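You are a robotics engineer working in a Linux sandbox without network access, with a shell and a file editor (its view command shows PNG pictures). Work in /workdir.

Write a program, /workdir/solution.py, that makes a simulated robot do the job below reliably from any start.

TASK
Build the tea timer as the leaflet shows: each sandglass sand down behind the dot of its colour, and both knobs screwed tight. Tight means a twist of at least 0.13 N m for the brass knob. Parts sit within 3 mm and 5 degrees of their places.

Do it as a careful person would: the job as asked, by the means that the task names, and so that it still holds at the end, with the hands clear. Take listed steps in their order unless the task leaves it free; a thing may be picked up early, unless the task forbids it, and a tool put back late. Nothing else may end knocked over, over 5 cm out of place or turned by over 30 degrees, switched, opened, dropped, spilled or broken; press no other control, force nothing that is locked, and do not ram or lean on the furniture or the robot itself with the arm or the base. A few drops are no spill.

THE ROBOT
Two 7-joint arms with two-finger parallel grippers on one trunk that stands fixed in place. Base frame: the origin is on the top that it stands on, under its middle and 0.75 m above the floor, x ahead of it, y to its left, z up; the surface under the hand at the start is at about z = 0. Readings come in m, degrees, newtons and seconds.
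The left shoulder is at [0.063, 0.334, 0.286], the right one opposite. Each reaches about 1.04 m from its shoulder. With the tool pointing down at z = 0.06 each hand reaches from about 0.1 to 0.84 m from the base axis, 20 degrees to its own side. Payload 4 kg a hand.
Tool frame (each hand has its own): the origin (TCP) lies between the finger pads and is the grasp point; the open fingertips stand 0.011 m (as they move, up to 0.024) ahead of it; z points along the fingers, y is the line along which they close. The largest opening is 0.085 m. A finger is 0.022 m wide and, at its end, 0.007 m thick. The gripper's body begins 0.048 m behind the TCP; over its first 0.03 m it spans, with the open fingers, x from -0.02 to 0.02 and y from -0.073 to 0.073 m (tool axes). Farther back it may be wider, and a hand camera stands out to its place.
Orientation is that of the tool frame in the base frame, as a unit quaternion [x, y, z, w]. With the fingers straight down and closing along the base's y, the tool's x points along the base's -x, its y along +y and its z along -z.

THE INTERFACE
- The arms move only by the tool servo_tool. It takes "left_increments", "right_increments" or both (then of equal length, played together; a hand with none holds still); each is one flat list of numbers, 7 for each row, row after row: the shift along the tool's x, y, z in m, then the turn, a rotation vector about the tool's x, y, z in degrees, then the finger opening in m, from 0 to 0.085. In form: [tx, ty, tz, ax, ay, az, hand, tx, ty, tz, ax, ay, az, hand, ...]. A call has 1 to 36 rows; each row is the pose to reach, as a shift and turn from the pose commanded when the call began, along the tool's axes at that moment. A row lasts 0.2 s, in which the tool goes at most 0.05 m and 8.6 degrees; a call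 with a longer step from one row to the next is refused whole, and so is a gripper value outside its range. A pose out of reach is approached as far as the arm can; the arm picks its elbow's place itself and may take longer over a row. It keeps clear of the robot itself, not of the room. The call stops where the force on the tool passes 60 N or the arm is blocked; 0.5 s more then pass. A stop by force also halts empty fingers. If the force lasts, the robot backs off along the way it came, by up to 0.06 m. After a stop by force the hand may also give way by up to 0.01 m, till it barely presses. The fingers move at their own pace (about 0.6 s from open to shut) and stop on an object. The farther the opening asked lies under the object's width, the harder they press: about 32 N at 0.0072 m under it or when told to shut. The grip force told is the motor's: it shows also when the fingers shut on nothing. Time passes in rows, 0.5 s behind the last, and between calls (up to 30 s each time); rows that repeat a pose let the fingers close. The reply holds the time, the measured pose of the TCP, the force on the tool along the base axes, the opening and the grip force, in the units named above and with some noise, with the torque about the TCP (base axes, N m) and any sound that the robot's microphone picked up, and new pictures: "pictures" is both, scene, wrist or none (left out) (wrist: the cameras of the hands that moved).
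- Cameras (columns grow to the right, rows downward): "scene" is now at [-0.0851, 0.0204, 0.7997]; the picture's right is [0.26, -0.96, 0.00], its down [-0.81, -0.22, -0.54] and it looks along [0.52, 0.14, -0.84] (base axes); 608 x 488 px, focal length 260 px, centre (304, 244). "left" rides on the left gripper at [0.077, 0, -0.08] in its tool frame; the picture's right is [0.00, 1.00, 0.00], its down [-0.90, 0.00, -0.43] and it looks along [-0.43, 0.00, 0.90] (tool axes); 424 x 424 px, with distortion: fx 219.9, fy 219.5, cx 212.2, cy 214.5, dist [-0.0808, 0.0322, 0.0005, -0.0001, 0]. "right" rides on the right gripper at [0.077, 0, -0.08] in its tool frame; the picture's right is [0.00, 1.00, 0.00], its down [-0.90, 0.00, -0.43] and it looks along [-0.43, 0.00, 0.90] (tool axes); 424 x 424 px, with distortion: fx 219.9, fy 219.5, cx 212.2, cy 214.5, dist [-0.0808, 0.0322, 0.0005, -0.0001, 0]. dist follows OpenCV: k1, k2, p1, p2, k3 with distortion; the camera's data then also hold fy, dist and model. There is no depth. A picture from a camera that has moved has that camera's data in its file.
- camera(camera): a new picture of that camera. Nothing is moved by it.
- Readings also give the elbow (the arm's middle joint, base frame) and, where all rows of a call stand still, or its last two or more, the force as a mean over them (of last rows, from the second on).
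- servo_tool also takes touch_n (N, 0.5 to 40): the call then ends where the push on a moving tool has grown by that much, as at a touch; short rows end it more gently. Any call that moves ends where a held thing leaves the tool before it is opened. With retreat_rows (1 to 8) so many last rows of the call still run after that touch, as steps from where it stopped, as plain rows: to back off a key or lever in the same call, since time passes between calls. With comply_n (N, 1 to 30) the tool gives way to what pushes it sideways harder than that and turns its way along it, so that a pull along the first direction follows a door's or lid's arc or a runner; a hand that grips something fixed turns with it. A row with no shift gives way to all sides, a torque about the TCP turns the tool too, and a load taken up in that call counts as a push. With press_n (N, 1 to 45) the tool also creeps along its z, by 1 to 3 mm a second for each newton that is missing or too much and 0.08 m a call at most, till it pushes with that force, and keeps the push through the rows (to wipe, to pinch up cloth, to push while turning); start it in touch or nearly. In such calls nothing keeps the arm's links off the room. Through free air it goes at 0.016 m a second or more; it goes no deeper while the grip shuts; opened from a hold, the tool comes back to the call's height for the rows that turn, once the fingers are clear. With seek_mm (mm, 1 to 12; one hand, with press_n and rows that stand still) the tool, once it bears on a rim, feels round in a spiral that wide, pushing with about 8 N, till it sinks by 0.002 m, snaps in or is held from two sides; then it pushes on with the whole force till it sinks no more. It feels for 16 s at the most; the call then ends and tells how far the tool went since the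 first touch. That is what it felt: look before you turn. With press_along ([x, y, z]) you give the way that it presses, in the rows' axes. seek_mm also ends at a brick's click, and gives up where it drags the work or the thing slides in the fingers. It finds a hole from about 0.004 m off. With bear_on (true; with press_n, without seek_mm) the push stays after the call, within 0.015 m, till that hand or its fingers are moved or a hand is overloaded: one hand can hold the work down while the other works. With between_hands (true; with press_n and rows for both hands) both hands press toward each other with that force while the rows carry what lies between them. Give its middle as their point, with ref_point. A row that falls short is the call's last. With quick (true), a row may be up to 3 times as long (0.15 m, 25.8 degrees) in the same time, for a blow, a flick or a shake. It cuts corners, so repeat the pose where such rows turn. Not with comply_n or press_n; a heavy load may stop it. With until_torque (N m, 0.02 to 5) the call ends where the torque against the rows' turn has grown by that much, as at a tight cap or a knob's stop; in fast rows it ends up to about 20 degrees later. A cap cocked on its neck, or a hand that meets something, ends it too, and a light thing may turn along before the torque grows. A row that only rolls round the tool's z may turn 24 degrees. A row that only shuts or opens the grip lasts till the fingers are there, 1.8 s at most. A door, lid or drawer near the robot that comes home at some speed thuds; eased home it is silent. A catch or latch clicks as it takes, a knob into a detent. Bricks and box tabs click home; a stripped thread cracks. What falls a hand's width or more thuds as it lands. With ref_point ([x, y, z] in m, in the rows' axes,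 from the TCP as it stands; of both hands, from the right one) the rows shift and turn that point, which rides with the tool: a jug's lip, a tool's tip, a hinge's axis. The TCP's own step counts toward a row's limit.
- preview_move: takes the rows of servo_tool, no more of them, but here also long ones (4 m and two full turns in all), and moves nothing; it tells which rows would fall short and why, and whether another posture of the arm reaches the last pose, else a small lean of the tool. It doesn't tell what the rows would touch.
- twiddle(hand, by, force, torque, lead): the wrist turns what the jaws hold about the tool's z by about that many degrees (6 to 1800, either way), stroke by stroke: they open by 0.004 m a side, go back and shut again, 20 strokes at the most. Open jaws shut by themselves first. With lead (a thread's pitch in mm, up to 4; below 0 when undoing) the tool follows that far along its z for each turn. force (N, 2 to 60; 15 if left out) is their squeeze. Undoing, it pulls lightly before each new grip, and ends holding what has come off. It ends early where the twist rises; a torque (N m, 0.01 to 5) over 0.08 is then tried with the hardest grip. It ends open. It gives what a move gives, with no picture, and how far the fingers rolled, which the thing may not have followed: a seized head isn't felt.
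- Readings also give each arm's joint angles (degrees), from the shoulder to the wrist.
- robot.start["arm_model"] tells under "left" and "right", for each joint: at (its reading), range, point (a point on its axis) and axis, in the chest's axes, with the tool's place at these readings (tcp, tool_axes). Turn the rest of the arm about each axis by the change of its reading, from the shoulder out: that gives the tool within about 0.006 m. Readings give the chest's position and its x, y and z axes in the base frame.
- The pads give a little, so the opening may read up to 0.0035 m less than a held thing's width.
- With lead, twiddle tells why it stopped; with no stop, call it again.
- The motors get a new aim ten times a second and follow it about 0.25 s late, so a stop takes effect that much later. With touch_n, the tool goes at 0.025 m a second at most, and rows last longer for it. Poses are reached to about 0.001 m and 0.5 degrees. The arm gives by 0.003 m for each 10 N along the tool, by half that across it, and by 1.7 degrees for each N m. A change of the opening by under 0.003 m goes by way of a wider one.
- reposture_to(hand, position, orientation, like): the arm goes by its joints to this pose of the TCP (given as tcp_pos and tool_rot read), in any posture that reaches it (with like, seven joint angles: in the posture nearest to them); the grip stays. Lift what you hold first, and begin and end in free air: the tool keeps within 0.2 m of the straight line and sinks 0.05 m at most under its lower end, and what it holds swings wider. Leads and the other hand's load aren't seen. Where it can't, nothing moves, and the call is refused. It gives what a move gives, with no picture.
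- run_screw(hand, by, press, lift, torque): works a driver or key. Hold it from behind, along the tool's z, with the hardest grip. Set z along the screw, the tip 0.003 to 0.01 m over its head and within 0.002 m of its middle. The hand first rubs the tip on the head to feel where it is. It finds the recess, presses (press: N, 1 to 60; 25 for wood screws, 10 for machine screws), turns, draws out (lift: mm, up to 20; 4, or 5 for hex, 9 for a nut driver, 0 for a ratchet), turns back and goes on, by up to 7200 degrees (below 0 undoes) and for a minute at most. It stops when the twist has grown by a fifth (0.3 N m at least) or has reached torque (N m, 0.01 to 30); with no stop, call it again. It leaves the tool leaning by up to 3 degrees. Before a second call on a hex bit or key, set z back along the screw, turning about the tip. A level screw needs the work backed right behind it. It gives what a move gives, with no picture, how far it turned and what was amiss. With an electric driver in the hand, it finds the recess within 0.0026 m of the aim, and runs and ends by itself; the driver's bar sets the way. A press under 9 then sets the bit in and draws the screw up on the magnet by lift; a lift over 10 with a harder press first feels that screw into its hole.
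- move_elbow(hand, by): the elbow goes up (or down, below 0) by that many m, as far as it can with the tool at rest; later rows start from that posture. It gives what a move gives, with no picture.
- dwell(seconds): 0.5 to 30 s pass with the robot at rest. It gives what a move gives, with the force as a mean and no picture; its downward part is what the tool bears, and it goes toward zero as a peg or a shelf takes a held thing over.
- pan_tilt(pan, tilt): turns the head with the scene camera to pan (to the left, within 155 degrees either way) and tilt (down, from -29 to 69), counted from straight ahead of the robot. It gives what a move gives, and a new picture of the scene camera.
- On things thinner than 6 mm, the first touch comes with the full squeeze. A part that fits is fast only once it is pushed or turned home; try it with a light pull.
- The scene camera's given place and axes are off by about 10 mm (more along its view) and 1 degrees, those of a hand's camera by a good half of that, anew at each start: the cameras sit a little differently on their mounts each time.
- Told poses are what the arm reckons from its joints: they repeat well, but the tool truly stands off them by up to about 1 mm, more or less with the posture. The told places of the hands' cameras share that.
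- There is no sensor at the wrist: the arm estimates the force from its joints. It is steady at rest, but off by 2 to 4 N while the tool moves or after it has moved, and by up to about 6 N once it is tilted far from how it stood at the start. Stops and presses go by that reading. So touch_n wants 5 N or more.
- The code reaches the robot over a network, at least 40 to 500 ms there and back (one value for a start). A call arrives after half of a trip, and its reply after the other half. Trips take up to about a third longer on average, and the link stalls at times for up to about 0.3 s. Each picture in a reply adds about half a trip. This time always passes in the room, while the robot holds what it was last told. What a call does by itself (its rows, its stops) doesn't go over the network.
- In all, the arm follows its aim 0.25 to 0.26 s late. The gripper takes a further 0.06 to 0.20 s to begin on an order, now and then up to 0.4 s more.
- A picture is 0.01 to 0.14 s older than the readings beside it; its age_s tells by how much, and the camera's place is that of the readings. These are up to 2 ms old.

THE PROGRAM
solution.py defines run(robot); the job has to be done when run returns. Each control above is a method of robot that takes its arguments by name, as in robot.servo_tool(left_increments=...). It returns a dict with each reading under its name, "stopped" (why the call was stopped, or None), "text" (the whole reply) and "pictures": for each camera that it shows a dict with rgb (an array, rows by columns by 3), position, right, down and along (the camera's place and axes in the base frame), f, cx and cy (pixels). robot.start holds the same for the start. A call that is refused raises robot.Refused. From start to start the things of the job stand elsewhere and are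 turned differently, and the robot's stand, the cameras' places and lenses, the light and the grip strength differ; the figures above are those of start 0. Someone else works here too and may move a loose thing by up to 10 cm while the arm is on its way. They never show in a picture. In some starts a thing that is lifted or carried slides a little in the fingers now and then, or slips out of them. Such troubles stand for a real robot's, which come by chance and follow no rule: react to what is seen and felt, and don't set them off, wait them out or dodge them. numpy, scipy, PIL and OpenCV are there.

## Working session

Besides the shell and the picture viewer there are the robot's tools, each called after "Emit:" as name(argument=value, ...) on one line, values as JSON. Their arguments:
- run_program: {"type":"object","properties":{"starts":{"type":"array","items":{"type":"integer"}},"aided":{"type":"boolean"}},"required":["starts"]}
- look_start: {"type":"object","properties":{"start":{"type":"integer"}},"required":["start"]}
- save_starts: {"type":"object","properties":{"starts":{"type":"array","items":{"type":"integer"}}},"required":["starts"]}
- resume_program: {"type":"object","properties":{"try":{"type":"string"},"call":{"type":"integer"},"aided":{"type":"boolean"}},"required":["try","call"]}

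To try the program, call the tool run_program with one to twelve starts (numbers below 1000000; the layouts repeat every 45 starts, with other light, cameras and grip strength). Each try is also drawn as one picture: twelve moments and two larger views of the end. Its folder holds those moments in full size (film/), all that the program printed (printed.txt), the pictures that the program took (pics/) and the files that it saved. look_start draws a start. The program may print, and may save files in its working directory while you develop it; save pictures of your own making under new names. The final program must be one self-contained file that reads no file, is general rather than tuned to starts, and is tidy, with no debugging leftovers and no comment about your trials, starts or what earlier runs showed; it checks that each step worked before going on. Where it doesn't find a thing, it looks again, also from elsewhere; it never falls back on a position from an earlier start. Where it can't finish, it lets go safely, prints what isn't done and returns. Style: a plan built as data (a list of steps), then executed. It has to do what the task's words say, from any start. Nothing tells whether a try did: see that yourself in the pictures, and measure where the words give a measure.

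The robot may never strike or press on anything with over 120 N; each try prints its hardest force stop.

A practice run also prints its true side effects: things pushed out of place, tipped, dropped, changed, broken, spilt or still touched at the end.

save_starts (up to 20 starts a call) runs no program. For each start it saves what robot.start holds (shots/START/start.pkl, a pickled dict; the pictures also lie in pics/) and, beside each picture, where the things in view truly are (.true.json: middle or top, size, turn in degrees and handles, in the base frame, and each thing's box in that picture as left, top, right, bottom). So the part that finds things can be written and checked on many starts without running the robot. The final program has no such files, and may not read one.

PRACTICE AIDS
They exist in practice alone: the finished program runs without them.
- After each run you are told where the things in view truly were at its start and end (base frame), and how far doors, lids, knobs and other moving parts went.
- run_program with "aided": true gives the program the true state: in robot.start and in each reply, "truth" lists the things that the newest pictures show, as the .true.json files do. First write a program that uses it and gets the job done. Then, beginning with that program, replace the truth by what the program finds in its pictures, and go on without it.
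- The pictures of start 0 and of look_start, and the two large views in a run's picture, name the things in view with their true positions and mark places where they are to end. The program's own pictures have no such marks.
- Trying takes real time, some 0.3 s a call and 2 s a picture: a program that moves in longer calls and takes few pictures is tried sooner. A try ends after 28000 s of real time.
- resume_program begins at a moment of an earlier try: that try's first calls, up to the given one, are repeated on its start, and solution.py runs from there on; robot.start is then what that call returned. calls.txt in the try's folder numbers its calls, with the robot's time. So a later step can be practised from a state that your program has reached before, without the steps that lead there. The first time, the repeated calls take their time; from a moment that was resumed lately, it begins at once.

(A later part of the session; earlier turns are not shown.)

```bash
cd /workdir && cat src/30_view.py src/40_parts.py
```

```text
# ---------------------------------------------------------------- pictures

def ramp(value, low, high):
    return np.clip((value - low) / (high - low), 0, 1)


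def sample(image, pixels):
    grid = pixels.astype(np.float32).reshape(len(pixels), -1, 2)
    return cv2.remap(image, grid, None, cv2.INTER_LINEAR).reshape(pixels.shape[:-1] + image.shape[2:])


def finger_blocks(opening):
    """Corner points, in the tool frame, of the parts of a gripper that stand in its camera's view."""
    half, tip = opening / 2, fingertip(opening)
    sections = [(0.011, half, half + 0.008, tip), (0.011, half, half + 0.0145, tip - 0.007),
                (0.011, half, half + 0.016, tip - 0.036), (0.02, half + 0.001, half + 0.034, tip - 0.044),
                (0.02, half + 0.001, half + 0.036, tip - 0.054), (0.02, 0.008, 0.075, -0.075)]
    blocks = [np.array([(x * wide, side * y, z) for wide, *ys, z in pair for x in (-1, 1) for y in ys])
              for pair in zip(sections, sections[1:]) for side in (-1, 1)]
    return blocks + [np.array(list(itertools.product((-0.02, 0.02), (-0.04, 0.04), (-0.05, -0.075))))]


class View:
    """One picture of a hand camera. `mount` is the error of that camera's place, shared by all its views."""

    def __init__(self, picture, mount, grippers):
        self.mount = mount
        self.blocks = [carry(tool, block) for tool, opening in grippers for block in finger_blocks(opening)]
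        axes = Rotation.from_matrix(np.c_[picture["right"], picture["down"], picture["along"]])
        self.told = shift(picture["position"]) @ spin(axes.as_rotvec())
        self.focal = np.array([picture["f"], picture["fy"]])
        self.centre = np.array([picture["cx"], picture["cy"]])
        self.distortion = picture["dist"]
        self.rgb = cv2.GaussianBlur(picture["rgb"].astype(np.float32), (0, 0), 0.6)
        self.mask_fingers()
        self.tints, self.colours = self._colours()

    def mask_fingers(self):
        self.free = np.ones(self.rgb.shape[:2], np.float32)
        for block in self.blocks:
            cv2.fillConvexPoly(self.free, cv2.convexHull(self.project(block).round().astype(np.int32)), 0)

    def _colours(self):
        """How far each pixel leans to a colour, and how well it fits that material."""
        smooth = cv2.GaussianBlur(self.rgb, (0, 0), 0.7) + 4
        red, green, blue = np.moveaxis(np.log(smooth), -1, 0)
        redness = 0.91 * (red - green) + 0.41 * (blue - green)
        redness -= np.median(redness[self.free > 0])
        warmth = 0.41 * (red - green) - 0.91 * (blue - green)
        shade = 1 - ramp(red, np.log(22), np.log(130))  # shade makes a colour warmer, but hardly redder
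        tints = {"green": -redness - 0.35 * warmth, "red": redness - 0.3 * warmth,
                 "yellow": warmth - 0.55 * shade, "light": red}
        pure_red = ramp(tints["red"], 0.12, 0.35)
        return tints, {"green": ramp(tints["green"], 0.0, 0.25) * ramp(-redness, 0.1, 0.3),
                       "red": pure_red,
                       "yellow": ramp(tints["yellow"], 0.45, 0.8) * ramp(-redness, -0.15, -0.02),
                       "walnut": ramp(redness - 0.08 * shade ** 4, 0.02, 0.1) * (1 - pure_red)}

    @property
    def pose(self):
        return self.told @ nudge(self.mount)

    def ray(self, point):
        return unit(point - self.pose[:3, 3])

    def project(self, points, pose=None):
        pose = self.pose if pose is None else pose
        x, y, z = np.moveaxis(carry(np.linalg.inv(pose), points), -1, 0)
        z = np.maximum(z, 0.3 * np.hypot(x, y) + 1e-6)
        x, y = x / z, y / z
        k1, k2, p1, p2, k3 = self.distortion
        r = x * x + y * y
        gain = 1 + r * (k1 + r * (k2 + r * k3))
        bent = [x * gain + 2 * p1 * x * y + p2 * (r + 2 * x * x), y * gain + p1 * (r + 2 * y * y) + 2 * p2 * x * y]
        return np.stack(bent, -1) * self.focal + self.centre

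    def sees(self, points, solids):
        """Which of the points lie in the picture, behind neither the fingers nor the solids."""
        rays = unit(self.pose[:3, 3] - points)[:, None] * np.arange(0.004, 0.16, 0.008)[:, None]
        return (sample(self.free, self.project(points)) > 0.99) & (distance(points[:, None] + rays, solids).min(1) > 0)


# A convex piece of a thing: its corner points and its material (None for clear glass).
Piece = namedtuple("Piece", "points colour")
# The pose that fits a thing's outline to the pictures, and how much of that outline they bear out.
Fit = namedtuple("Fit", "pose support")


def lathe(colour, profile, x=0.0, y=0.0):
    """A round piece from its (radius, height) profile in mm."""
    around = np.linspace(0, 2 * np.pi, 24, endpoint=False)
    rings = [np.c_[x + r * np.cos(around), y + r * np.sin(around), np.full(24, z)] for r, z in profile]
    return Piece(np.vstack(rings) * MM, colour)


def silhouette(view, piece, pose):
    """The corners of a piece's outline, their pixels, and the sides that lead on from them."""
    pixels = view.project(carry(pose, piece.points))
    order = cv2.convexHull(pixels.astype(np.float32), returnPoints=False)[:, 0]
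    return piece.points[order], pixels[order], np.roll(pixels[order], -1, 0) - pixels[order]


def outward(sides):
    return unit(sides[:, ::-1] * (1, -1))


def beyond(pixels, shape):
    """How far outside a silhouette the pixels lie."""
    return np.sum((pixels[:, None] - shape[1]) * outward(shape[2]), -1).max(1)


def outline(view, pieces, pose, solids):
    """For each piece, the points of its outline that the view sees, and their outward normals in pixels."""
    shapes = [silhouette(view, piece, pose) for piece in pieces]
    depths = [length(carry(pose, piece.points).mean(0) - view.pose[:3, 3]) for piece in pieces]
    for piece, (corners, _, sides), depth in zip(pieces, shapes, depths):
        marks = np.r_[0, np.cumsum(length(sides))]
        if piece.colour is None or not 10 < marks[-1] < 2500:
            continue
        place = np.interp(np.arange(0, marks[-1], 2.5), marks, np.arange(len(marks)))
        side = place.astype(int)
        points = corners[side] + (place - side)[:, None] * (np.roll(corners, -1, 0) - corners)[side]
        pixels = view.project(carry(pose, points))
        keep = view.sees(carry(pose, points), solids)
        for cover, shape, cover_depth in zip(pieces, shapes, depths):
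            if cover is not piece and (cover.colour == piece.colour or cover_depth < depth):
                keep &= beyond(pixels, shape) > 0.7
        if keep.any():
            yield points[keep], outward(sides)[side[keep]], piece.colour


def find_edges(view, pixels, normals, colour, span):
    """Where, within `span` pixels along each normal, the colour ends, and how clearly."""
    steps = np.arange(-span - 3, span + 3.1, 0.5)
    lines = pixels[:, None] + normals[:, None] * steps[:, None]
    drop = ndimage.correlate1d(sample(view.colours[colour], lines), np.repeat([0.2, 0, -0.2], [5, 1, 5]), axis=1)
    contrast = length(np.gradient(sample(view.rgb, lines), axis=1))
    contrast /= contrast.max(1, keepdims=True) + 1e-3
    score = np.maximum(drop, 0) * contrast * np.exp(-0.5 * (steps / (span + 1)) ** 2)
    rows, best = np.arange(len(pixels)), np.argmax(score[:, 6:-6], 1) + 6
    before, peak, after = (score[rows, best + k] for k in (-1, 0, 1))
    offset = steps[best] + np.clip(0.25 * (after - before) / (2 * peak - before - after + 1e-6), -0.5, 0.5)
    clear = ramp(drop[rows, best], 0.15, 0.5) * sample(view.free, lines[rows, best + 2])
    return pixels + normals * offset[:, None], clear


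def fit(pieces, pose, views, spread, solids=(), frame=None, spans=(6, 4, 3, 2, 2), sway=0.5, mount=None):
    """Draws a thing's outline onto the edges in the views.

    `spread` tells how far the pose may be off, along and about the axes of `frame` (mm and
    degrees), and `sway` how far each picture may be (pixels).
    With `mount`, that camera error is corrected as well, in place.
    """
    frame = shift(pose[:3, 3]) if frame is None else frame
    local = np.linalg.inv(frame) @ pose
    mount_spread = np.zeros(6) if mount is None else np.repeat([6.0, 0.5], 3)
    scale = np.r_[spread, mount_spread] * np.tile(np.repeat([MM, np.radians(1)], 3), 2)
    state = np.zeros(12 + 2 * len(views))
    if mount is not None:
        state[6:12] = mount / scale[6:]
    trials = np.vstack([np.zeros(12), np.eye(12) * 1e-3])
    support = 0.0
    for span in spans:
        six = (state[:12] + trials) * scale
        poses = frame @ nudge(six[:, :6]) @ local
        slopes, gaps, weights = [], [], []
        for number, view in enumerate(views):
            cameras = view.told @ nudge(six[:, 6:]) if view.mount is mount else view.pose
            own = slice(12 + 2 * number, 14 + 2 * number)
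            for points, normals, colour in outline(view, pieces, poses[0], solids):
                pixels = view.project(carry(poses, points), cameras) + sway * state[own]
                edges, clear = find_edges(view, pixels[0], normals, colour, span)
                slope = np.zeros((len(points), len(state)))
                slope[:, :12] = np.sum((pixels[1:] - pixels[0]) * normals, -1).T / 1e-3
                slope[:, own] = sway * normals
                slopes.append(slope)
                gaps.append(np.sum((edges - pixels[0]) * normals, -1))
                weights.append(clear)
        if not slopes:
            return Fit(pose, 0.0)
        slopes, gaps, weights = np.vstack(slopes), np.concatenate(gaps), np.concatenate(weights)
        step = np.zeros(len(state))
        for _ in range(5):
            robust = slopes.T * (weights / (1 + ((gaps - slopes @ step) / (0.3 * span + 0.1)) ** 2) ** 2)
            step = np.linalg.solve(robust @ slopes + np.eye(len(state)), robust @ gaps - state)
        state += step
        support = np.sum(weights / (1 + ((gaps - slopes @ step) / 1.2) ** 4)) / (len(gaps) + 10)
        if mount is not None:
            mount[:] = state[6:12] * scale[6:]
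    return Fit(frame @ nudge(state[:6] * scale[:6]) @ local, support)


# ---------------------------------------------------------------- the parts

GLASS_COLOURS = ("green", "yellow", "red")
FOOT_TOP, ROD_TOP = 0.024, 0.131
SOCKET_Y, ROD_Y = (0.04, 0.0, -0.04), (0.072, -0.072)
DOTS = np.array([(-0.027, y, FOOT_TOP) for y in SOCKET_Y])


def foot_pieces(colours):
    dots = [lathe(colour, [(8.25, z)], x, y) for colour, (x, y, z) in zip(colours, DOTS / MM)]
    rods = [lathe("yellow", profile, 0, y / MM) for y in ROD_Y
            for profile in ([(2.8, FOOT_TOP / MM), (2.8, 120)], [(2.6, 120), (2.6, ROD_TOP / MM)])]
    return dots + rods


def both_ends(colour, *profiles):
    return [lathe(colour, [(r, side * z) for r, z in profile]) for profile in profiles for side in (1, -1)]


def points_mm(xs, ys, zs):
    return np.array(list(itertools.product(xs, ys, zs))) * MM


def leanings(tilts, step=10):
    """Turns that lean a thing's axis by each of the tilts, toward every side."""
    return [turn(Z, bearing) @ turn(Y, tilt) for tilt in tilts for bearing in range(0, 360, step)]


def sand_sign(kind, pose, view, solids):
    """Whether the lower bulb shows more of the glass's colour than the upper one."""
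    caps = [silhouette(view, piece, pose) for piece in kind.pieces[:2]]
    tints = []
    for end in (-1, 1):
        points = carry(pose, points_mm((0, 4, -4), (0, 4, -4), end * np.array([14, 18, 22, 26])))
        pixels = view.project(points)
        clear = view.sees(points, solids) & (beyond(pixels, caps[0]) > 2) & (beyond(pixels, caps[1]) > 2)
        if clear.sum() < 4:
            return 0.0
        tints.append(np.median(sample(view.tints[kind.colour], pixels[clear])))
    return np.clip((tints[0] - tints[1]) / 0.25, -1, 1)


def hole_sign(kind, pose, view, solids):
    """Whether the knob's collar, where it faces the camera, shows its dark hole."""
    points = carry(pose, np.vstack([points_mm((-1, 1), (-1, 1), [-9.4]), lathe(None, [(5.5, -9.4)]).points]))
    if angle(-pose[:3, 2], view.pose[:3, 3] - points[0]) > 60 or not view.sees(points, solids).all():
        return 0.0
    light = sample(view.tints["light"], view.project(points))
    return 2 * ramp(np.median(light[4:]) - light[:4].min(), 0.15, 0.5) - 1


def no_sign(kind, pose, view, solids):
    return 0.0


# A way to hold a part: how little it is liked, and the tool's pose in the part's frame.
Grasp = namedtuple("Grasp", "cost pose")


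def grasps(width, *table):
    """Each row: cost, lean off the axis, where the tool's line meets the axis, how far the tips go past it (mm)."""
    return [Grasp(cost, shift(Z * height * MM) @ turn(Y, 180 + lean) @ shift(Z * (past * MM - fingertip(width))))
            for cost, tilt, height, past in table for lean in {tilt, -tilt}]


@dataclass(eq=False)
class Kind:
    """The build of a sort of part. Its own frame has the origin in its middle and z up as it is to sit."""
    name: str
    colour: str
    pieces: list
    solid: Solid
    inside: np.ndarray    # points that show its colour; a search hangs the first on a coloured spot
    beside: np.ndarray    # points around it that do not
    rests: list           # the ways it may be turned when it is found
    sign: callable        # how much a view speaks for a pose being the right way up, from -1 to 1
    width: float
    grasps: list
    spins: range = range(0, 360, 15)    # turns about its axis that leave it the same


def sandglass(colour):
    tube = lathe(None, [(11, -30.5), (11, 30.5)])
    return Kind(colour + " sandglass", colour,
                both_ends(colour, [(11.9, 30.4), (11.9, 42.3)], [(6, 42.3), (5.5, 48)]) + [tube],
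                drum(np.eye(4), 0.012, -0.048, 0.048),
                inside=points_mm((0, 6, -6), (0, 6, -6), (37, -37)),
                beside=np.vstack([points_mm((-16, 16), (-16, 16), (-37, 0, 37)), points_mm([0], [0], (-60, 0, 60))]),
                rests=[np.eye(4)] + leanings((68, 79, 90, 101, 112)), sign=sand_sign, width=0.024,
                grasps=grasps(0.024, (0, 0, 36, 12), (0.7, 20, 35, 9), (1.5, 35, 28, 0), (1.3, 45, 30, 1.7),
                              (1.3, 55, 33, 3.3), (1.5, 65, 35, 4.8), (1.8, 77, 36, 6.7), (2, 90, 36, 9)))


GLASSES = {colour: sandglass(colour) for colour in GLASS_COLOURS}
PILLAR = Kind("pillar", "walnut",
              both_ends("walnut", [(7.5, 30.5), (9.6, 34.3), (9.6, 42.4)])
              + [lathe("walnut", [(6.5, -30), (8.8, -17), (9.3, 0), (8.8, 17), (6.5, 30)])],
              drum(np.eye(4), 0.01, -0.0425, 0.0425),
              inside=points_mm([0], [0], (0, 12, -12, 24, -24, 36, -36)),
              beside=np.vstack([points_mm((-14, 14), (-14, 14), (-30, 0, 30)), points_mm((-4, 4), (-4, 4), (-54, 54))]),
              rests=[np.eye(4)] + leanings((70, 80, 90)), sign=no_sign, width=0.0195,
              grasps=grasps(0.0195, (0, 0, 36, 20), (0.7, 20, 32, 14), (1.5, 45, 30, -0.5), (1.5, 60, 34, 2),
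                            (1.8, 75, 34, 4.5), (2, 90, 32, 7)))
PLATE = Kind("top plate", "walnut", [Piece(points_mm((-87, 87), (-20, 20), (-5.5, 5.5)), "walnut")],
             box((-0.087, -0.02, -0.0055), (0.087, 0.02, 0.0055)),
             inside=points_mm((0, 20, -20, 56, -56, 80, -80), (0, 13, -13), [0]),
             beside=np.vstack([points_mm((-70, 0, 70), (-29, 29), [0]), points_mm((-96, 96), (-12, 0, 12), [0])]),
             rests=[turn(Z, bearing) for bearing in range(0, 180, 4)],
             sign=no_sign, width=0.04, spins=range(0, 360, 180),
             grasps=grasps(0.04, (0, 0, 0, 8), (1, 15, 0, 6), (2, 30, 0, 4), (1.5, 0, 0, 3.5)))
KNOB = Kind("brass knob", "yellow",
            [lathe("yellow", [(12.7, -2.8), (13.3, -2), (13.3, 8.7), (12.6, 9.6)]), lathe("yellow", [(7, -9.4), (7, -2.5)])],
            drum(np.eye(4), 0.0135, -0.0095, 0.0095),
            inside=points_mm((0, 7, -7), (0, 7, -7), (3.4, 0, 7)),
            beside=np.vstack([points_mm((-17, 17), (-17, 17), [3]), points_mm((-6, 6), (-6, 6), (-19, 19))]),
            rests=[np.eye(4), turn(X, 180)] + leanings([90], 30), sign=hole_sign, width=0.0267,
            grasps=grasps(0.0267, (0, 0, 3.4, 7), (1, 20, 3.4, 6), (1.5, 35, 3.4, 4), (1.5, 45, 3.4, 3), (1.5, 55, 3.4, 3),
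                          (2, 90, 3.4, 9), (2, 135, 3.4, 3), (2, 180, 3.4, 4)))
KINDS = [PLATE, *GLASSES.values(), PILLAR, KNOB]


def lowest(kind, poses):
    return carry(poses, np.vstack([piece.points for piece in kind.pieces]))[..., 2].min(-1)


def placed(kind, pose):
    return kind.solid._replace(pose=pose)
```

```bash
cd /workdir && cat src/45_find.py src/50_rig.py
```

```text
# ---------------------------------------------------------------- finding things

FOUND, SURE = 0.45, 0.7  # shares of a thing's outline that the pictures bear out


def lattice(low, high, cell):
    return np.stack(np.meshgrid(*[np.arange(a, b + 1e-9, cell) for a, b in zip(low, high)], indexing="ij"), -1)


def spot_foot(view, centre, span):
    """The best row of three dots on the foot's level: its score, the foot's pose and the dots' colours."""
    cell = 0.002
    grid = lattice((*(centre[:2] - span), FOOT_TOP), (*(centre[:2] + span), FOOT_TOP), cell)[:, :, 0]
    pixels = view.project(grid)
    radius = np.hypot(*np.mgrid[-8:9, -8:9])
    core, ring = radius <= 3, np.abs(radius - 7) <= 1
    blobs = {colour: cv2.filter2D(sample(view.colours[colour] * view.free, pixels), -1, core / core.sum() - ring / ring.sum())
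             for colour in GLASS_COLOURS}
    best = (0.0, None, None)
    for bearing, colours in itertools.product(range(-80, 81, 4), itertools.permutations(GLASS_COLOURS)):
        facing = turn(Z, bearing)
        steps = np.round(carry(facing, DOTS - DOTS[1])[:, :2] / cell).astype(int)
        three = np.stack([np.roll(blobs[colour], -step, (0, 1)) for colour, step in zip(colours, steps)])
        score = 0.7 * three.min(0) + 0.3 * three.mean(0)
        if score.max() > best[0]:
            best = (score.max(), shift(grid.reshape(-1, 3)[np.argmax(score)]) @ facing @ shift(-DOTS[1]), colours)
    return best


def calibrate(views, foot, colours):
    """Finds how a camera sits on its mount from its views of the foot, and with that the foot's pose."""
    mount = views[0].mount
    spots = [(view, *spot_foot(view, foot[:3, 3], 0.12)) for view in views]
    seen = [(view, view.project(carry(pose, DOTS))) for view, score, pose, order in spots if score > 0.35 and order == colours]
    if len(seen) < 3:
        return Fit(foot, 0.0)

    def moved(values):
        return foot @ shift((values[6] * MM, values[7] * MM, 0)) @ turn(Z, values[8])

    def misfit(values):
        mount[:] = values[:6] * np.repeat([0.006, 0.008], 3)
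        return np.concatenate([(view.project(carry(moved(values), DOTS)) - pixels).ravel() for view, pixels in seen] + [values[:6]])

    values = least_squares(misfit, np.zeros(9), loss="soft_l1").x
    misfit(values)
    for view in views:
        view.mask_fingers()
    return fit(foot_pieces(colours), moved(values), views, (5, 5, 0.5, 0.1, 0.1, 3), mount=mount)


# A part as it was seen, and how much speaks for it.
Sighting = namedtuple("Sighting", "kind pose merit")


def sight(kind, pose, views, solids):
    """Fits a part that rests near the pose. Standing upright and a bottom that shows both speak for it."""
    lean = 0.3 if abs(pose[2, 2]) > 0.999 else 15
    pose, support = fit(kind.pieces, pose, views, (8, 8, 8, lean, lean, 15), solids)
    sign = np.mean([kind.sign(kind, pose, view, solids) for view in views])
    if kind.sign is sand_sign and sign < -0.5 * (pose[2, 2] > 0.9):
        pose, sign = pose @ turn(X, 180), -sign
    return Sighting(kind, pose, support + 0.06 * (pose[2, 2] > 0.999) + 0.15 * sign)


def search(kind, views, low, high, solids):
    """Fits of a part to the spots between two corners that show its colour in the views."""
    cell = 0.004
    grid = lattice(low, high, cell).astype(np.float32)
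    total, count = 0.0, 0.0
    for view in views:
        pixels = view.project(grid)
        both = sample(np.dstack([np.log(view.colours[kind.colour] + 0.2) * view.free, view.free]), pixels)
        total, count = total + both[..., 0], count + both[..., 1]
    volume = (np.exp(total / np.maximum(count, 1e-6)) - 0.2) * (count > 1.9)
    blobs = ndimage.gaussian_filter(volume, 1.2) - ndimage.gaussian_filter(volume, 4)
    peaks = (blobs > 0.1) & (blobs > 0.8 * ndimage.maximum_filter(blobs, 5))
    seeds = grid[peaks][np.argsort(-blobs[peaks])]
    seeds = seeds[distance(seeds, solids) > 0.006][:200000 // len(kind.rests)]
    rests = np.array(kind.rests) @ shift(-kind.inside[0])
    poses = (shift(seeds)[:, None] @ rests)[np.abs(seeds[:, 2:] + lowest(kind, rests) - 0.012) < 0.022]

    def shown(points):
        return ndimage.map_coordinates(volume, np.moveaxis((carry(poses, points) - low) / cell, -1, 0), order=1).mean(-1)

    score = shown(kind.inside) - shown(kind.beside)
    anchors, found, least = carry(poses, kind.inside[:1])[:, 0], [], 0.15
    for _ in range(10):
        if score.max(initial=0) < least:
            break
        top = score.max()
        spot = length(anchors - anchors[np.argmax(score)]) < 0.012
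        near, best = np.where(spot & (score > 0.6 * top), score, 0), None
        while near.max() > 0 and (best is None or best.merit > 0.35):
            start = poses[np.argmax(near)]
            seen = sight(kind, start, views, solids)
            best = seen if best is None or seen.merit > best.merit else best
            near[angle(poses[:, :3, 2], start[:3, 2]) < 40] = 0
        score[spot] = 0
        if best.merit > FOUND:
            found.append(best)
        if best.merit > SURE:
            least = max(least, 0.4 * top)
            score[distance(anchors, [placed(kind, best.pose)]) < 0.006] *= 0.7
    return found


def identify(wanted, views, low, high, solids, guesses):
    """Finds as many as it can of the wanted parts. Parts of one colour compete for the spots that show it."""
    wanted, found = list(wanted), []
    for group in ([PLATE], KINDS[1:]):
        candidates = [seen for kind in group if kind in wanted for seen in search(kind, views, low, high, solids)]
        candidates = [seen for seen in candidates if distance(carry(seen.pose, seen.kind.inside), solids).min() > 0]
        candidates += [sight(guess.kind, guess.pose, views, solids) for guess in guesses if guess.kind in group]
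        for seen in sorted(candidates, key=lambda seen: -seen.merit):
            taken = distance(carry(seen.pose, seen.kind.inside), [placed(*rival[:2]) for rival in found]).min() < 0
            if seen.kind in wanted and seen.merit > FOUND and not taken:
                wanted.remove(seen.kind)
                found.append(seen)
                solids = solids + [placed(seen.kind, seen.pose)]
    return found


# ---------------------------------------------------------------- moving

CAMERA_AIM = along(np.array([0.077, 0, -0.08]), (-0.26, 0, 0.97))  # the clear part of a hand's picture
WIDE_OPEN = 0.085
TRAVEL_GAP = 0.015
NOTHING = np.zeros((0, 4))

# A way to a pose: its cost, and the joint angles at the pose and at the end of each move that starts there.
Reach = namedtuple("Reach", "cost pose joints ends")
OUT_OF_REACH = Reach(np.inf, None, None, None)


def other(hand):
    return HANDS[1 - HANDS.index(hand)]


class Rig:
    """The robot's controls, with moves that keep clear of what `scenery` returns."""

    def __init__(self, robot, scenery):
        self.robot, self.state, self.scenery = robot, robot.start, scenery
        self.arms = {hand: Arm(hand, robot.start) for hand in HANDS}
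        self.opening = {hand: WIDE_OPEN for hand in HANDS}
        self.load = {hand: NOTHING for hand in HANDS}
        self.parked = {hand: self.joints(hand) for hand in HANDS}
        self.random = np.random.default_rng(0)
        head = np.array(robot.start["pictures"]["scene"]["position"])
        self.stand = [drum(np.eye(4), 0.065, 0, 0.08), box((-0.06, -0.04, 0.06), (0.095, 0.04, 0.12)),
                      capsule((0.005, 0, 0.1), head, 0.035), capsule(head, head + 0.1 * Z, 0.12)]
        self.stand += [capsule(arm.shoulder * (1, 1, 0), arm.shoulder, 0.055) for arm in self.arms.values()]

    def pose(self, hand):
        turned = Rotation.from_quat(self.state[hand + "_tool_rot"]).as_rotvec()
        return shift(self.state[hand + "_tcp_pos"]) @ spin(turned)

    def joints(self, hand):
        return np.array(self.state[hand + "_joint angles"])

    def balls(self, hand):
        return np.vstack([hand_balls(self.state[hand + "_opening"]), self.load[hand]])

    def obstacles(self, hand, alone=False):
        """All that the arm has to keep clear of; if `alone`, once the other arm is parked."""
        joints = self.parked[other(hand)] if alone else self.joints(other(hand))
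        return self.stand + self.scenery() + self.arms[other(hand)].solids(joints)

    def call(self, control, **arguments):
        """Runs a control and tells why it stopped early, if it did."""
        try:
            self.state = getattr(self.robot, control)(**arguments)
        except self.robot.Refused as refusal:
            raise NoWay(f"{control} was refused: {refusal}") from None
        return self.state["stopped"]

    def rows(self, hand, steps, **options):
        rows = np.c_[steps[:, :3, 3], np.degrees(rotation_vector(steps)), np.full(len(steps), self.opening[hand])]
        return self.call("servo_tool", **{hand + "_increments": rows.ravel().tolist()}, **options)

    def slide(self, hand, goal, stride=0.02, **options):
        """Moves the tool in a straight line, `stride` per row."""
        while True:
            step = np.linalg.inv(self.pose(hand)) @ goal
            count = int(max(length(step[:3, 3]) / stride, np.degrees(length(rotation_vector(step))) / 8)) + 1
            stopped = self.rows(hand, between(np.eye(4), step, count)[:36], **options)
            if stopped or count <= 36:
                return stopped

    def hold_still(self, hand, **options):
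        return self.rows(hand, np.tile(np.eye(4), (4, 1, 1)), **options)

    def grip(self, hand, opening):
        if opening != self.opening[hand]:
            self.opening[hand] = opening
            self.hold_still(hand)
        return self.state[hand + "_opening"]

    def reach(self, hand, pose, ends, balls, solids, gap=0.0):
        """The best posture for a pose from which the servo can also go straight to each of the `ends`."""
        arm = self.arms[hand]
        joints, cost = arm.postures(pose)
        cost = cost + np.abs(joints - self.joints(hand)).max(-1) / 300
        best = [i for i in np.argsort(cost)[:10] if np.isfinite(cost[i])]
        if not best:
            return OUT_OF_REACH
        lines = [between(pose, end, 9) for end in ends]
        tracks = [arm.follow(joints[best], [pose], 4)]
        tracks += [arm.follow(tracks[0][:, 0], line) for line in lines]
        every = np.concatenate(tracks, 1)
        error = np.abs(arm.frames(every)[2] - np.concatenate([[pose], *lines])).max((1, 2, 3))
        tight = crowding(arm.gaps(every, balls, solids) - gap, np.r_[LINK_RADII, balls[:, 3]])
        cost = np.where(error < 0.002, cost[best] + (arm.strain(every) + tight).max(-1), np.inf)
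        i = np.argmin(cost)
        return Reach(cost[i], pose, tracks[0][i, 0], [track[i, -1] for track in tracks[1:]])

    def easiest(self, hand, poses, ends, balls, solids):
        """The best reach among several poses, each with its own ends."""
        every = np.stack([poses, *ends], 1)
        rough = crowding(ball_gaps(every, balls, solids), balls[:, 3]).max(-1)
        free = np.flatnonzero(np.isfinite(rough))
        if len(free):
            rough[free] += self.arms[hand].postures(every[free])[1].min(-1).max(-1)
        best = OUT_OF_REACH
        for i in np.argsort(rough)[:6]:
            if rough[i] + 0.3 < best.cost:
                best = min(best, self.reach(hand, poses[i], every[i, 1:], balls, solids), key=lambda way: way.cost)
        return best

    def route(self, hand, goal):
        """Stops in joint space that lead to the goal, by a roadmap that is checked as needed."""
        arm, start = self.arms[hand], self.joints(hand)
        balls, solids = self.balls(hand), self.obstacles(hand)
        stops = [start, goal]
        for joints in (start, goal):
            rise = shift(np.arange(1, 9)[:, None] * 0.03 * Z) @ arm.frames(joints)[2]
            stops += list(arm.follow(joints, rise)[1::2])
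        stops, checked = np.array(stops), {}
        for _ in range(6):
            gaps = np.minimum(arm.gaps(stops, balls, solids).min(-1) - 0.001, TRAVEL_GAP)
            usable = (gaps >= TRAVEL_GAP) & np.isfinite(arm.strain(stops))
            usable[:2] = True
            weights = (np.abs(stops[:, None] - stops).max(-1) + 20) * np.outer(usable, usable)
            while True:
                for (i, j), free in checked.items():
                    weights[i, j] *= free
                before = dijkstra(weights, indices=0, return_predecessors=True)[1]
                path = [1]
                while before[path[0]] >= 0:
                    path.insert(0, before[path[0]])
                if path[0] != 0:
                    break
                for i, j in zip(path, path[1:]):
                    if (i, j) not in checked:
                        line = np.linspace(stops[i], stops[j], int(np.abs(stops[i] - stops[j]).max() / 1.5) + 2)
                        checked[i, j] = arm.gaps(line, balls, solids).min() >= min(gaps[i], gaps[j])
                if all(checked[leg] for leg in zip(path, path[1:])):
                    return stops[path]
            pairs = self.random.choice(stops[usable], (2, 25))
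            blend = pairs[0] + self.random.random((25, 1)) * (pairs[1] - pairs[0])
            stops = np.vstack([stops, blend + self.random.normal(0, 20, (25, 7))])
        raise NoWay(f"the {hand} arm has no free way")

    def travel(self, hand, goal):
        """Takes the arm to the joint angles through free air."""
        stops = self.route(hand, goal)
        for start, end in zip(stops, stops[1:]):
            self._swing(hand, start, end)

    def _swing(self, hand, start, end):
        """One leg in joint space, halved as long as the tool would stray far from a straight line."""
        tools = self.arms[hand].frames(np.linspace(start, end, 11))[2]
        track = tools[:, :3, 3]
        line = np.linspace(track[0], track[-1], 11)
        if length(track - line).max() > 0.12 or track[:, 2].min() < line[:, 2].min() - 0.03:
            self._swing(hand, start, (start + end) / 2)
            self._swing(hand, (start + end) / 2, end)
        elif np.abs(end - start).max() > 0.2:
            quaternion = Rotation.from_matrix(tools[-1, :3, :3]).as_quat()
            stopped = self.call("reposture_to", hand=hand, position=track[-1].tolist(),
                                orientation=quaternion.tolist(), like=end.tolist())
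            if stopped:
                raise Trouble(f"the {hand} arm was stopped: {stopped}")

    def face(self, hand, target, reach, taken=(), slants=(20, 35, 50), reserved=()):
        """Takes the camera to a clear view of the target, from another side than the directions taken."""
        rays = np.array([(turn(Z, bearing) @ turn(Y, 180 - slant))[:3, 2]
                         for bearing in range(0, 360, 30) for slant in slants])
        solids, balls = self.obstacles(hand) + list(reserved), self.balls(hand)
        sight = target - rays[:, None] * np.linspace(0.05, reach, 24)[:, None]
        cost = 3.0 * (distance(sight, solids).min(-1) < 0.012)
        for ray in taken:
            cost += 6 * np.exp(-(angle(rays, ray) / 32) ** 2)
        poses = along(target - reach * rays, rays)[:, None] @ turn(Z, np.arange(0, 360, 45)) @ np.linalg.inv(CAMERA_AIM)
        joints, awkward = self.arms[hand].postures(poses)
        cost = cost[:, None] + (awkward + np.abs(joints - self.joints(hand)).max(-1) / 80).min(-1)
        cost[ball_gaps(poses, balls, solids).min(-1) < 0.025] = np.inf
        for i in np.argsort(cost.ravel())[:min(np.isfinite(cost).sum(), 40)]:
            way = self.reach(hand, poses.reshape(-1, 4, 4)[i], [], balls, solids, 0.02)
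            if np.isfinite(way.cost):
                with contextlib.suppress(NoWay):
                    self.travel(hand, way.joints)
                    return True
        return False

    def park(self, hand):
        """Takes the hand high up in front of its own shoulder, out of the other's way."""
        pose = shift((0.42, 0.9 * self.arms[hand].shoulder[1], 0.46)) @ turn(Y, 150) @ turn(Z, 180)
        if length(self.pose(hand)[:3, 3] - pose[:3, 3]) > 0.02:
            way = self.reach(hand, pose, [], self.balls(hand), self.obstacles(hand))
            if not np.isfinite(way.cost):
                raise NoWay(f"the {hand} hand has no place to wait")
            self.travel(hand, way.joints)
            self.parked[hand] = self.joints(hand)

    def snap(self, hand, mount):
        picture = self.robot.camera(camera=hand)["pictures"][hand]
        near = [name for name in HANDS if length(self.pose(name)[:3, 3] - self.pose(hand)[:3, 3]) < 0.3]
        return View(picture, mount, [(self.pose(name), self.state[name + "_opening"]) for name in near])
```

```bash
cd /workdir && cat src/60_bench.py src/80_plan.py dev/x_log.py dev/replay.py
```

```text
# ---------------------------------------------------------------- the bench

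# Where a part belongs: on which post of the foot, and how high its middle is as it enters and when it sits.
Seat = namedtuple("Seat", "kind post entry height")
TABLE = box((-2, -2, -1), (2, 2, 0))
UNSEEN = [box((0.16, -0.6, 0), (2, 2, 0.27)), box((-1, 0.44, 0), (2, 2, 2)), box((0.66, -2, 0), (2, 2, 2))]


def surroundings(foot):
    room = [box((-1, 0.54, 0), (2, 2, 2), foot), box((0.31, -0.1, 0), (1, 0.55, 0.31), foot), box((0.45, -2, 0), (2, 2, 2), foot)]
    room += [drum(foot @ shift((x, y, 0)), 0.041, 0, 0.073) for x in (0.174, 0.275) for y in (-0.013, 0.075)]
    return room + [drum(foot @ shift((0.218, -0.13, 0)), 0.07, 0, 0.152), box((0.155, -0.245, 0), (0.265, -0.13, 0.27), foot),
                   box((0.19, -0.13, 0.1), (0.26, -0.04, 0.152), foot)]


class Bench:
    """What is known about the things on the table, and the looking that keeps it up to date."""

    def __init__(self, robot, kinds):
        self.rig = Rig(robot, self.solids)
        self.mounts = {hand: np.zeros(6) for hand in HANDS}
        self.room = UNSEEN
        self.foot, self.colours = None, None
        self.unused = list(kinds)   # the parts that are neither built in nor held
        self.loose = []             # sightings of those
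        self.built = {}             # (kind, post): its seat

    def seat_pose(self, seat):
        posts = {"left rod": ROD_Y[0], "right rod": ROD_Y[1], "middle": 0.0, **dict(zip(self.colours, SOCKET_Y))}
        return self.foot @ shift((0, posts[seat.post], seat.height)) @ turn(Z, 90)

    def timer(self):
        """The foot with all that is built on it."""
        if self.foot is None:
            return []
        rods = [drum(self.foot @ shift(Y * y), 0.003, 0, ROD_TOP) for y in ROD_Y]
        parts = [placed(seat.kind, self.seat_pose(seat)) for seat in self.built.values()]
        return [box((-0.04, -0.09, 0), (0.04, 0.09, FOOT_TOP), self.foot)] + rods + parts

    def solids(self):
        return [TABLE] + self.room + self.timer() + [placed(seen.kind, seen.pose) for seen in self.loose]

    def forget(self, part):
        self.loose = [seen for seen in self.loose if seen is not part]

    def snap(self, hand):
        return self.rig.snap(hand, self.mounts[hand])

    def tour(self, hand, target, reach, count, slants=(20, 35, 50)):
        """Pictures of the target from different sides."""
        self.rig.park(other(hand))
        views = []
        while len(views) < count and self.rig.face(hand, target, reach, [view.ray(target) for view in views], slants):
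            views.append(self.snap(hand))
        return views

    def nearer_hand(self, point):
        return HANDS[int(point[1] < 0)]

    def inspect(self, target, reach, count=3):
        """A tour with the nearer hand or, if that gets too few views, with the other as well."""
        hand = self.nearer_hand(target)
        views = self.tour(hand, target, reach, count)
        return views if len(views) > 1 else views + self.tour(other(hand), target, reach, count - len(views))

    def spot_foot(self, hands):
        """Looks over the table from above till the three dots show."""
        for hand, y in itertools.product(hands, (0, 0.15, -0.15)):
            middle = np.array([0.28, y, 0])
            for view in self.tour(hand, middle, 0.45, 1):
                score, foot, colours = spot_foot(view, middle, 0.25)
                if score > 0.5 and self.colours in (None, colours):
                    self.foot, self.colours = foot, colours
                    return hand
        raise Trouble("the foot is not to be seen")

    def calibrate(self, hand):
        for reach in (0.22, 0.25):
            views = self.tour(hand, self.foot[:3, 3] + 0.03 * Z, reach, 4)
            found = calibrate(views, self.foot, self.colours) if views else Fit(None, 0)
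            if found.support > FOUND:
                self.foot = found.pose
                return
            self.mounts[hand][:] = 0
            self.spot_foot([hand])
        raise Trouble(f"the {hand} camera gets no clear view of the foot")

    def landmarks(self):
        """The pieces by which the timer is recognised: dots, rods and the sandglasses in their sockets."""
        glasses = [seat for seat in self.built.values() if seat.kind in GLASSES.values()]
        return foot_pieces(self.colours) + [Piece(carry(np.linalg.inv(self.foot) @ self.seat_pose(seat), piece.points), piece.colour)
                                            for seat in glasses for piece in seat.kind.pieces]

    def screens(self):
        """The parts that may hide a landmark."""
        return ([placed(seat.kind, self.seat_pose(seat)) for seat in self.built.values() if seat.kind not in GLASSES.values()]
                + [placed(seen.kind, seen.pose) for seen in self.loose])

    def track_foot(self, views, screens=()):
        """Follows the foot, which slides easily, and tells whether the views still show it."""
        found = fit(self.landmarks(), self.foot, views, (4, 4, 0.02, 0.01, 0.01, 2), self.screens() + list(screens))
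        if found.support > FOUND:
            self.foot = found.pose
        return found.support > FOUND

    def anchor(self, view, point, screens=()):
        """Puts a view's camera right against the timer, so that the errors of the arm's readings drop out."""
        found = fit(self.landmarks(), self.foot, [view], (1, 1, 0.7, 0.1, 0.1, 0.1), self.screens() + list(screens),
                    shift(point), spans=(2, 2), sway=0.05)
        view.told = self.foot @ np.linalg.inv(found.pose) @ view.told

    def find_foot(self, hand):
        """Looks for the foot where it was, then all over the table."""
        for _ in range(2):
            views = self.tour(hand, self.foot[:3, 3] + 0.05 * Z, 0.25, 3)
            if self.track_foot(views):
                return
            last = self.foot
            for score, foot, colours in sorted((spot_foot(view, last[:3, 3], 0.15) for view in views), key=lambda spot: -spot[0]):
                self.foot = foot if colours == self.colours else last
                if self.track_foot(views):
                    return
            self.foot = last
            self.spot_foot([hand])
        raise Trouble("the foot is not to be seen")

    def review(self, views, centre, span, guess=None):
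        """Measures the loose parts round the centre anew and searches there for those that are missing."""
        for part in [seen for seen in self.loose if length(seen.pose[:2, 3] - centre[:2]) < span]:
            self.forget(part)
            solids = self.solids()
            again = sight(part.kind, part.pose, views, solids)
            if again.merit > SURE:
                self.loose.append(again)
            elif again.merit > FOUND or sum(view.sees(carry(part.pose, part.kind.inside), solids).all() for view in views) < 2:
                self.loose.append(part)
        missing = list(self.unused)
        for part in self.loose:
            missing.remove(part.kind)
        found = identify(missing, views, np.r_[centre[:2] - span, 0], np.r_[centre[:2] + span, 0.13],
                         self.solids()[1:], [guess] if guess else [])
        self.loose += found
        return found

    def scan(self, spot):
        self.review(self.inspect(spot, 0.3), spot, 0.2)

    def hunting_spots(self):
        sideways = (0.22, -0.22, 0, 0.4, -0.4)
        return [self.foot[:3, 3] * (0, 1, 0) + (x, y, 0.03) for x in (0.28, 0.42, 0.12) for y in sideways]

    def survey(self):
        """Finds the foot, learns how the cameras sit, and finds the parts on both sides."""
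        for hand in HANDS:
            self.rig.slide(hand, raised(self.rig.pose(hand), max(0.36 - self.rig.pose(hand)[2, 3], 0)), 0.04)
        for hand in HANDS:
            self.rig.park(hand)
        self.spot_foot(HANDS)
        self.room = surroundings(shift(self.foot[:3, 3])) + [box((0.1, -0.5, 0), (0.45, 0.5, 0.1))]
        for hand in HANDS:
            self.calibrate(hand)
        self.room = surroundings(shift(self.foot[:3, 3])) + [box((0.1, -0.5, 0), (0.45, 0.5, 0.1))]
        for spot in self.hunting_spots()[:3]:
            if len(self.loose) < len(self.unused):
                self.scan(spot)
        self.room = self.room[:-1]

    def locate(self, kind, near):
        """A fresh, close sighting of a loose part of this kind. Looks about for it, first round `near`."""
        spots = sorted(self.hunting_spots(), key=lambda spot: length(spot - near))
        spots.insert(0, near * (1, 1, 0) + 0.03 * Z)
        while True:
            known = [seen for seen in self.loose if seen.kind is kind]
            if known:
                guess = min(known, key=lambda seen: length(seen.pose[:3, 3] - near))
                centre = guess.pose[:3, 3]
                views = self.inspect(centre, 0.22 if kind is PLATE else 0.19)
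                self.forget(guess)
                for seen in self.review(views, centre, 0.14, guess):
                    if seen.kind is kind and length(seen.pose[:3, 3] - centre) < 0.03:
                        return seen, views
                spots.insert(0, centre * (1, 1, 0) + 0.03 * Z)
            elif spots:
                self.scan(spots.pop(0))
            else:
                raise Missing(f"the {kind.name} is nowhere to be seen")


# ---------------------------------------------------------------- the plan

# Steps of one stage may come in any order; a stage begins only when the one before it is done.
Step = namedtuple("Step", "stage what action seat")
RODS = ("left rod", "right rod")
TRIES = 5

PLAN = [
    Step(1, "find the foot and the parts", Job.survey, None),
    *[Step(2, f"stand the {colour} sandglass behind its dot", Job.build, Seat(GLASSES[colour], colour, 0.072, 0.0665))
      for colour in GLASS_COLOURS],
    *[Step(3, f"slip a pillar over the {rod}", Job.build, Seat(PILLAR, rod, 0.1735, 0.0665)) for rod in RODS],
    Step(4, "lay the top plate on", Job.build, Seat(PLATE, "middle", 0.1365, 0.1145)),
    *[Step(5, f"set a knob on the {rod}", Job.build, Seat(KNOB, rod, 0.1405, 0.135)) for rod in RODS],
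    *[Step(6, f"screw the knob on the {rod} tight", Job.tighten, Seat(KNOB, rod, 0.135, 0.129)) for rod in RODS],
    Step(7, "take the hands away", Job.finish, None),
]


def run(robot):
    job = Job(robot, PLAN)
    queue = [(step, 1) for step in PLAN]
    while queue:
        step, attempt = queue.pop(0)
        try:
            step.action(job, step.seat)
        except Trouble as trouble:
            print(f"Try {attempt} to {step.what}: {trouble}.")
            queue.insert(sum(later.stage == step.stage for later, _ in queue), (step, attempt + 1))
            if attempt == TRIES or isinstance(trouble, Missing):
                break
    if queue:
        with contextlib.suppress(Trouble):
            job.finish(None)
        print("Not done: " + "; ".join(step.what for step, _ in queue) + ".")
    else:
        print("The tea timer is built.")
import pickle,time,traceback,functools
np.set_printoptions(precision=1,suppress=True,linewidth=250)
_run=run
_TN={'pillar':'turned pillar','top plate':'walnut top plate'}
class _Rec:
    def __init__(s,r,save=True):
        s.r=r; s.Refused=r.Refused; s.start=r.start; s.n=0; s.truth={}; s.t=0; s.pics=0
        s.f=open('tape.pkl','wb') if save else None; s.log=open('log.txt','w'); s.dump(('start',{},dict(r.start)))
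    def dump(s,x):
        if s.f: pickle.dump(x,s.f); s.f.flush()
    def say(s,*a): print(f'[{s.n} t{s.t:.0f}]',*a,file=s.log,flush=True)
    def __getattr__(s,name):
        def call(**a):
            s.n+=1
            try: rep=getattr(s.r,name)(**a)
            except s.Refused as e: s.dump((name,a,str(e))); s.say('REFUSED',name,e); raise
            s.dump((name,a,dict(rep))); s.t=rep.get('time_s',s.t)
            if name=='camera':
                s.pics+=1; new={}
                for t in rep.get('truth') or []: new.setdefault(t['name'],[]).append(t)
                for k,v in new.items(): s.truth[k]=(v+[t for t in s.truth.get(k,[]) if all(length(np.array(t['centre'])-u['centre'])>0.02 for u in v)])[:2 if k in('turned pillar','brass knob') else 1]
            if rep.get('stopped') and 'changed by as much' not in rep['stopped']: s.say('STOP',name,rep['stopped'][:150])
            for l in rep['text'].split('\n'):
                if any(k in l.lower() for k in('sound','thud','heard','click','crack','sank','felt','short')) and 'changed by as much' not in l: s.say('TXT',l[:170])
            return rep
        return call
    def err(s,kind,pose):
        ts=s.truth.get(_TN.get(kind.name,kind.name))
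        if not ts: return ''
        t=min(ts,key=lambda t:length(pose[:3,3]-t['centre']))
        return f"err{(pose[:3,3]-t['centre'])*1000} tilt {angle(pose[:3,2],Z):.0f}/{t['tilt']}"
def _hook(cls,name,after):
    raw=getattr(cls,name)
    def f(self,*a,**k):
        try: r=raw(self,*a,**k)
        except Trouble as e: R.say('RAISE',name,e); raise
        after(self,r,*a,**k); return r
    setattr(cls,name,f)
def _install():
    global fit
    rawfit=fit
    def fit(*a,**k):
        r=rawfit(*a,**k); R.last=r; return r
    _hook(Bench,'calibrate',lambda s,r,h:R.say('calib',h,s.mounts[h][:3]*1000,np.degrees(s.mounts[h][3:]),s.foot[:3,3]*1000,round(R.last.support,2)))
    _hook(Bench,'review',lambda s,r,v,*a:R.say('review',len(v),' | '.join(f'{x.kind.name} {x.merit:.2f} {R.err(x.kind,x.pose)}' for x in r)))
    _hook(Bench,'track_foot',lambda s,r,*a:R.say('  foot',s.foot[:3,3]*1000,np.degrees(rotation_vector(s.foot))[2].round(1),round(R.last.support,2)))
    _hook(Job,'choose',lambda s,r,p,*a:R.say('choose',p.kind.name,p.pose[:3,3]*1000,r.hand,round(r.cost,1),*(() if r.hand is None else ('lean',round(angle(r.way.pose[:3,2],-p.pose[:3,2])),'open',r.opening))))
    _hook(Job,'pick',lambda s,r,*a:R.say('picked',s.held.hand,'open',s.rig.state[s.held.hand+'_opening'],'grip',s.rig.state[s.held.hand+'_grip_force'],'in hand',s.held.pose[:3,3]*1000))
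    _hook(Job,'gauge',lambda s,r,seat:R.say('  gauge',round(R.last.support,2),'in hand',s.held.pose[:3,3]*1000,np.degrees(s.held.pose[:3,2]),'off',((s.rig.pose(s.held.hand)@s.held.pose)[:3,3]-s.bench.seat_pose(seat)[:3,3])*1000,R.err(seat.kind,s.rig.pose(s.held.hand)@s.held.pose)))
    st=lambda s:('F',np.array(s.rig.state[s.held.hand+'_ft_force']),'at',(s.rig.pose(s.held.hand)@s.held.pose)[:3,3]*1000)
    _hook(Job,'lower',lambda s,r,seat:R.say('  lower',r,round((s.height()-seat.height)*1000,1),*st(s)))
    _hook(Job,'press',lambda s,r,**k:R.say('  PRESS',k,*st(s)))
    _hook(Job,'seated',lambda s,r,seat,v:R.say('seated',r[0],round(R.last.support,2),(r[1][:3,3]-s.bench.seat_pose(seat)[:3,3])*1000,R.err(seat.kind,r[1])))
    _hook(Job,'set_down',lambda s,r,*a:R.say('set down',s.last_place*1000))
    _hook(Rig,'face',lambda s,r,h,*a:r or R.say('no view',h))
    _hook(Rig,'call',lambda s,r,c,**a:c=='twiddle' and R.say('twiddle',s.state['fingers rolled'],r,s.pose(a['hand'])[:3,3]*1000,s.joints(a['hand'])))
    raws=Rig.slide
    def slide(s,h,goal,*a,**k):
        r=raws(s,h,goal,*a,**k); e=(s.pose(h)[:3,3]-goal[:3,3])*1000
        if not r and length(e)>1.5: R.say('  slide off',e,s.joints(h))
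        return r
    Rig.slide=slide
    for n in('insert','fetch','tighten','verify'): _hook(Job,n,lambda *a:None)
def run(robot,save=True):
    global R
    R=_Rec(robot,save); _install(); t0=time.time(); c0=time.process_time()
    try: _run(R)
    except Exception: traceback.print_exc(file=R.log); R.log.flush(); print('CRASH',traceback.format_exc()[-300:])
    print(R.n,'calls',R.pics,'pics',round(R.t),'s sim',round(time.time()-t0),'s real',round(time.process_time()-c0),'s cpu')
"""replay.py RUN_DIR : runs the current solution.py against a tape (as long as the calls stay the same)"""
import pickle,sys,os,glob,numpy as np
def tape(d):
    if not os.path.isdir(d): d=sorted(glob.glob(f'/workdir/runs/*_start{d}'))[-1]
    with open(d+'/tape.pkl','rb') as f:
        while True:
            try: yield pickle.load(f)
            except EOFError: return
class End(BaseException): pass
class Tape:
    class Refused(Exception): pass
    def __init__(s,d,stop=None): s.it=tape(d); s.start=next(s.it)[2]; s.n=0; s.stop=stop
    def __getattr__(s,name):
        def call(**a):
            s.n+=1; x=next(s.it,None)
            if x is None or x[0]!=name or s.n==s.stop: raise End(f'tape differs at {s.n}: {name} vs {x and x[0]}')
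            if isinstance(x[2],str): raise s.Refused(x[2])
            return x[2]
        return call
```

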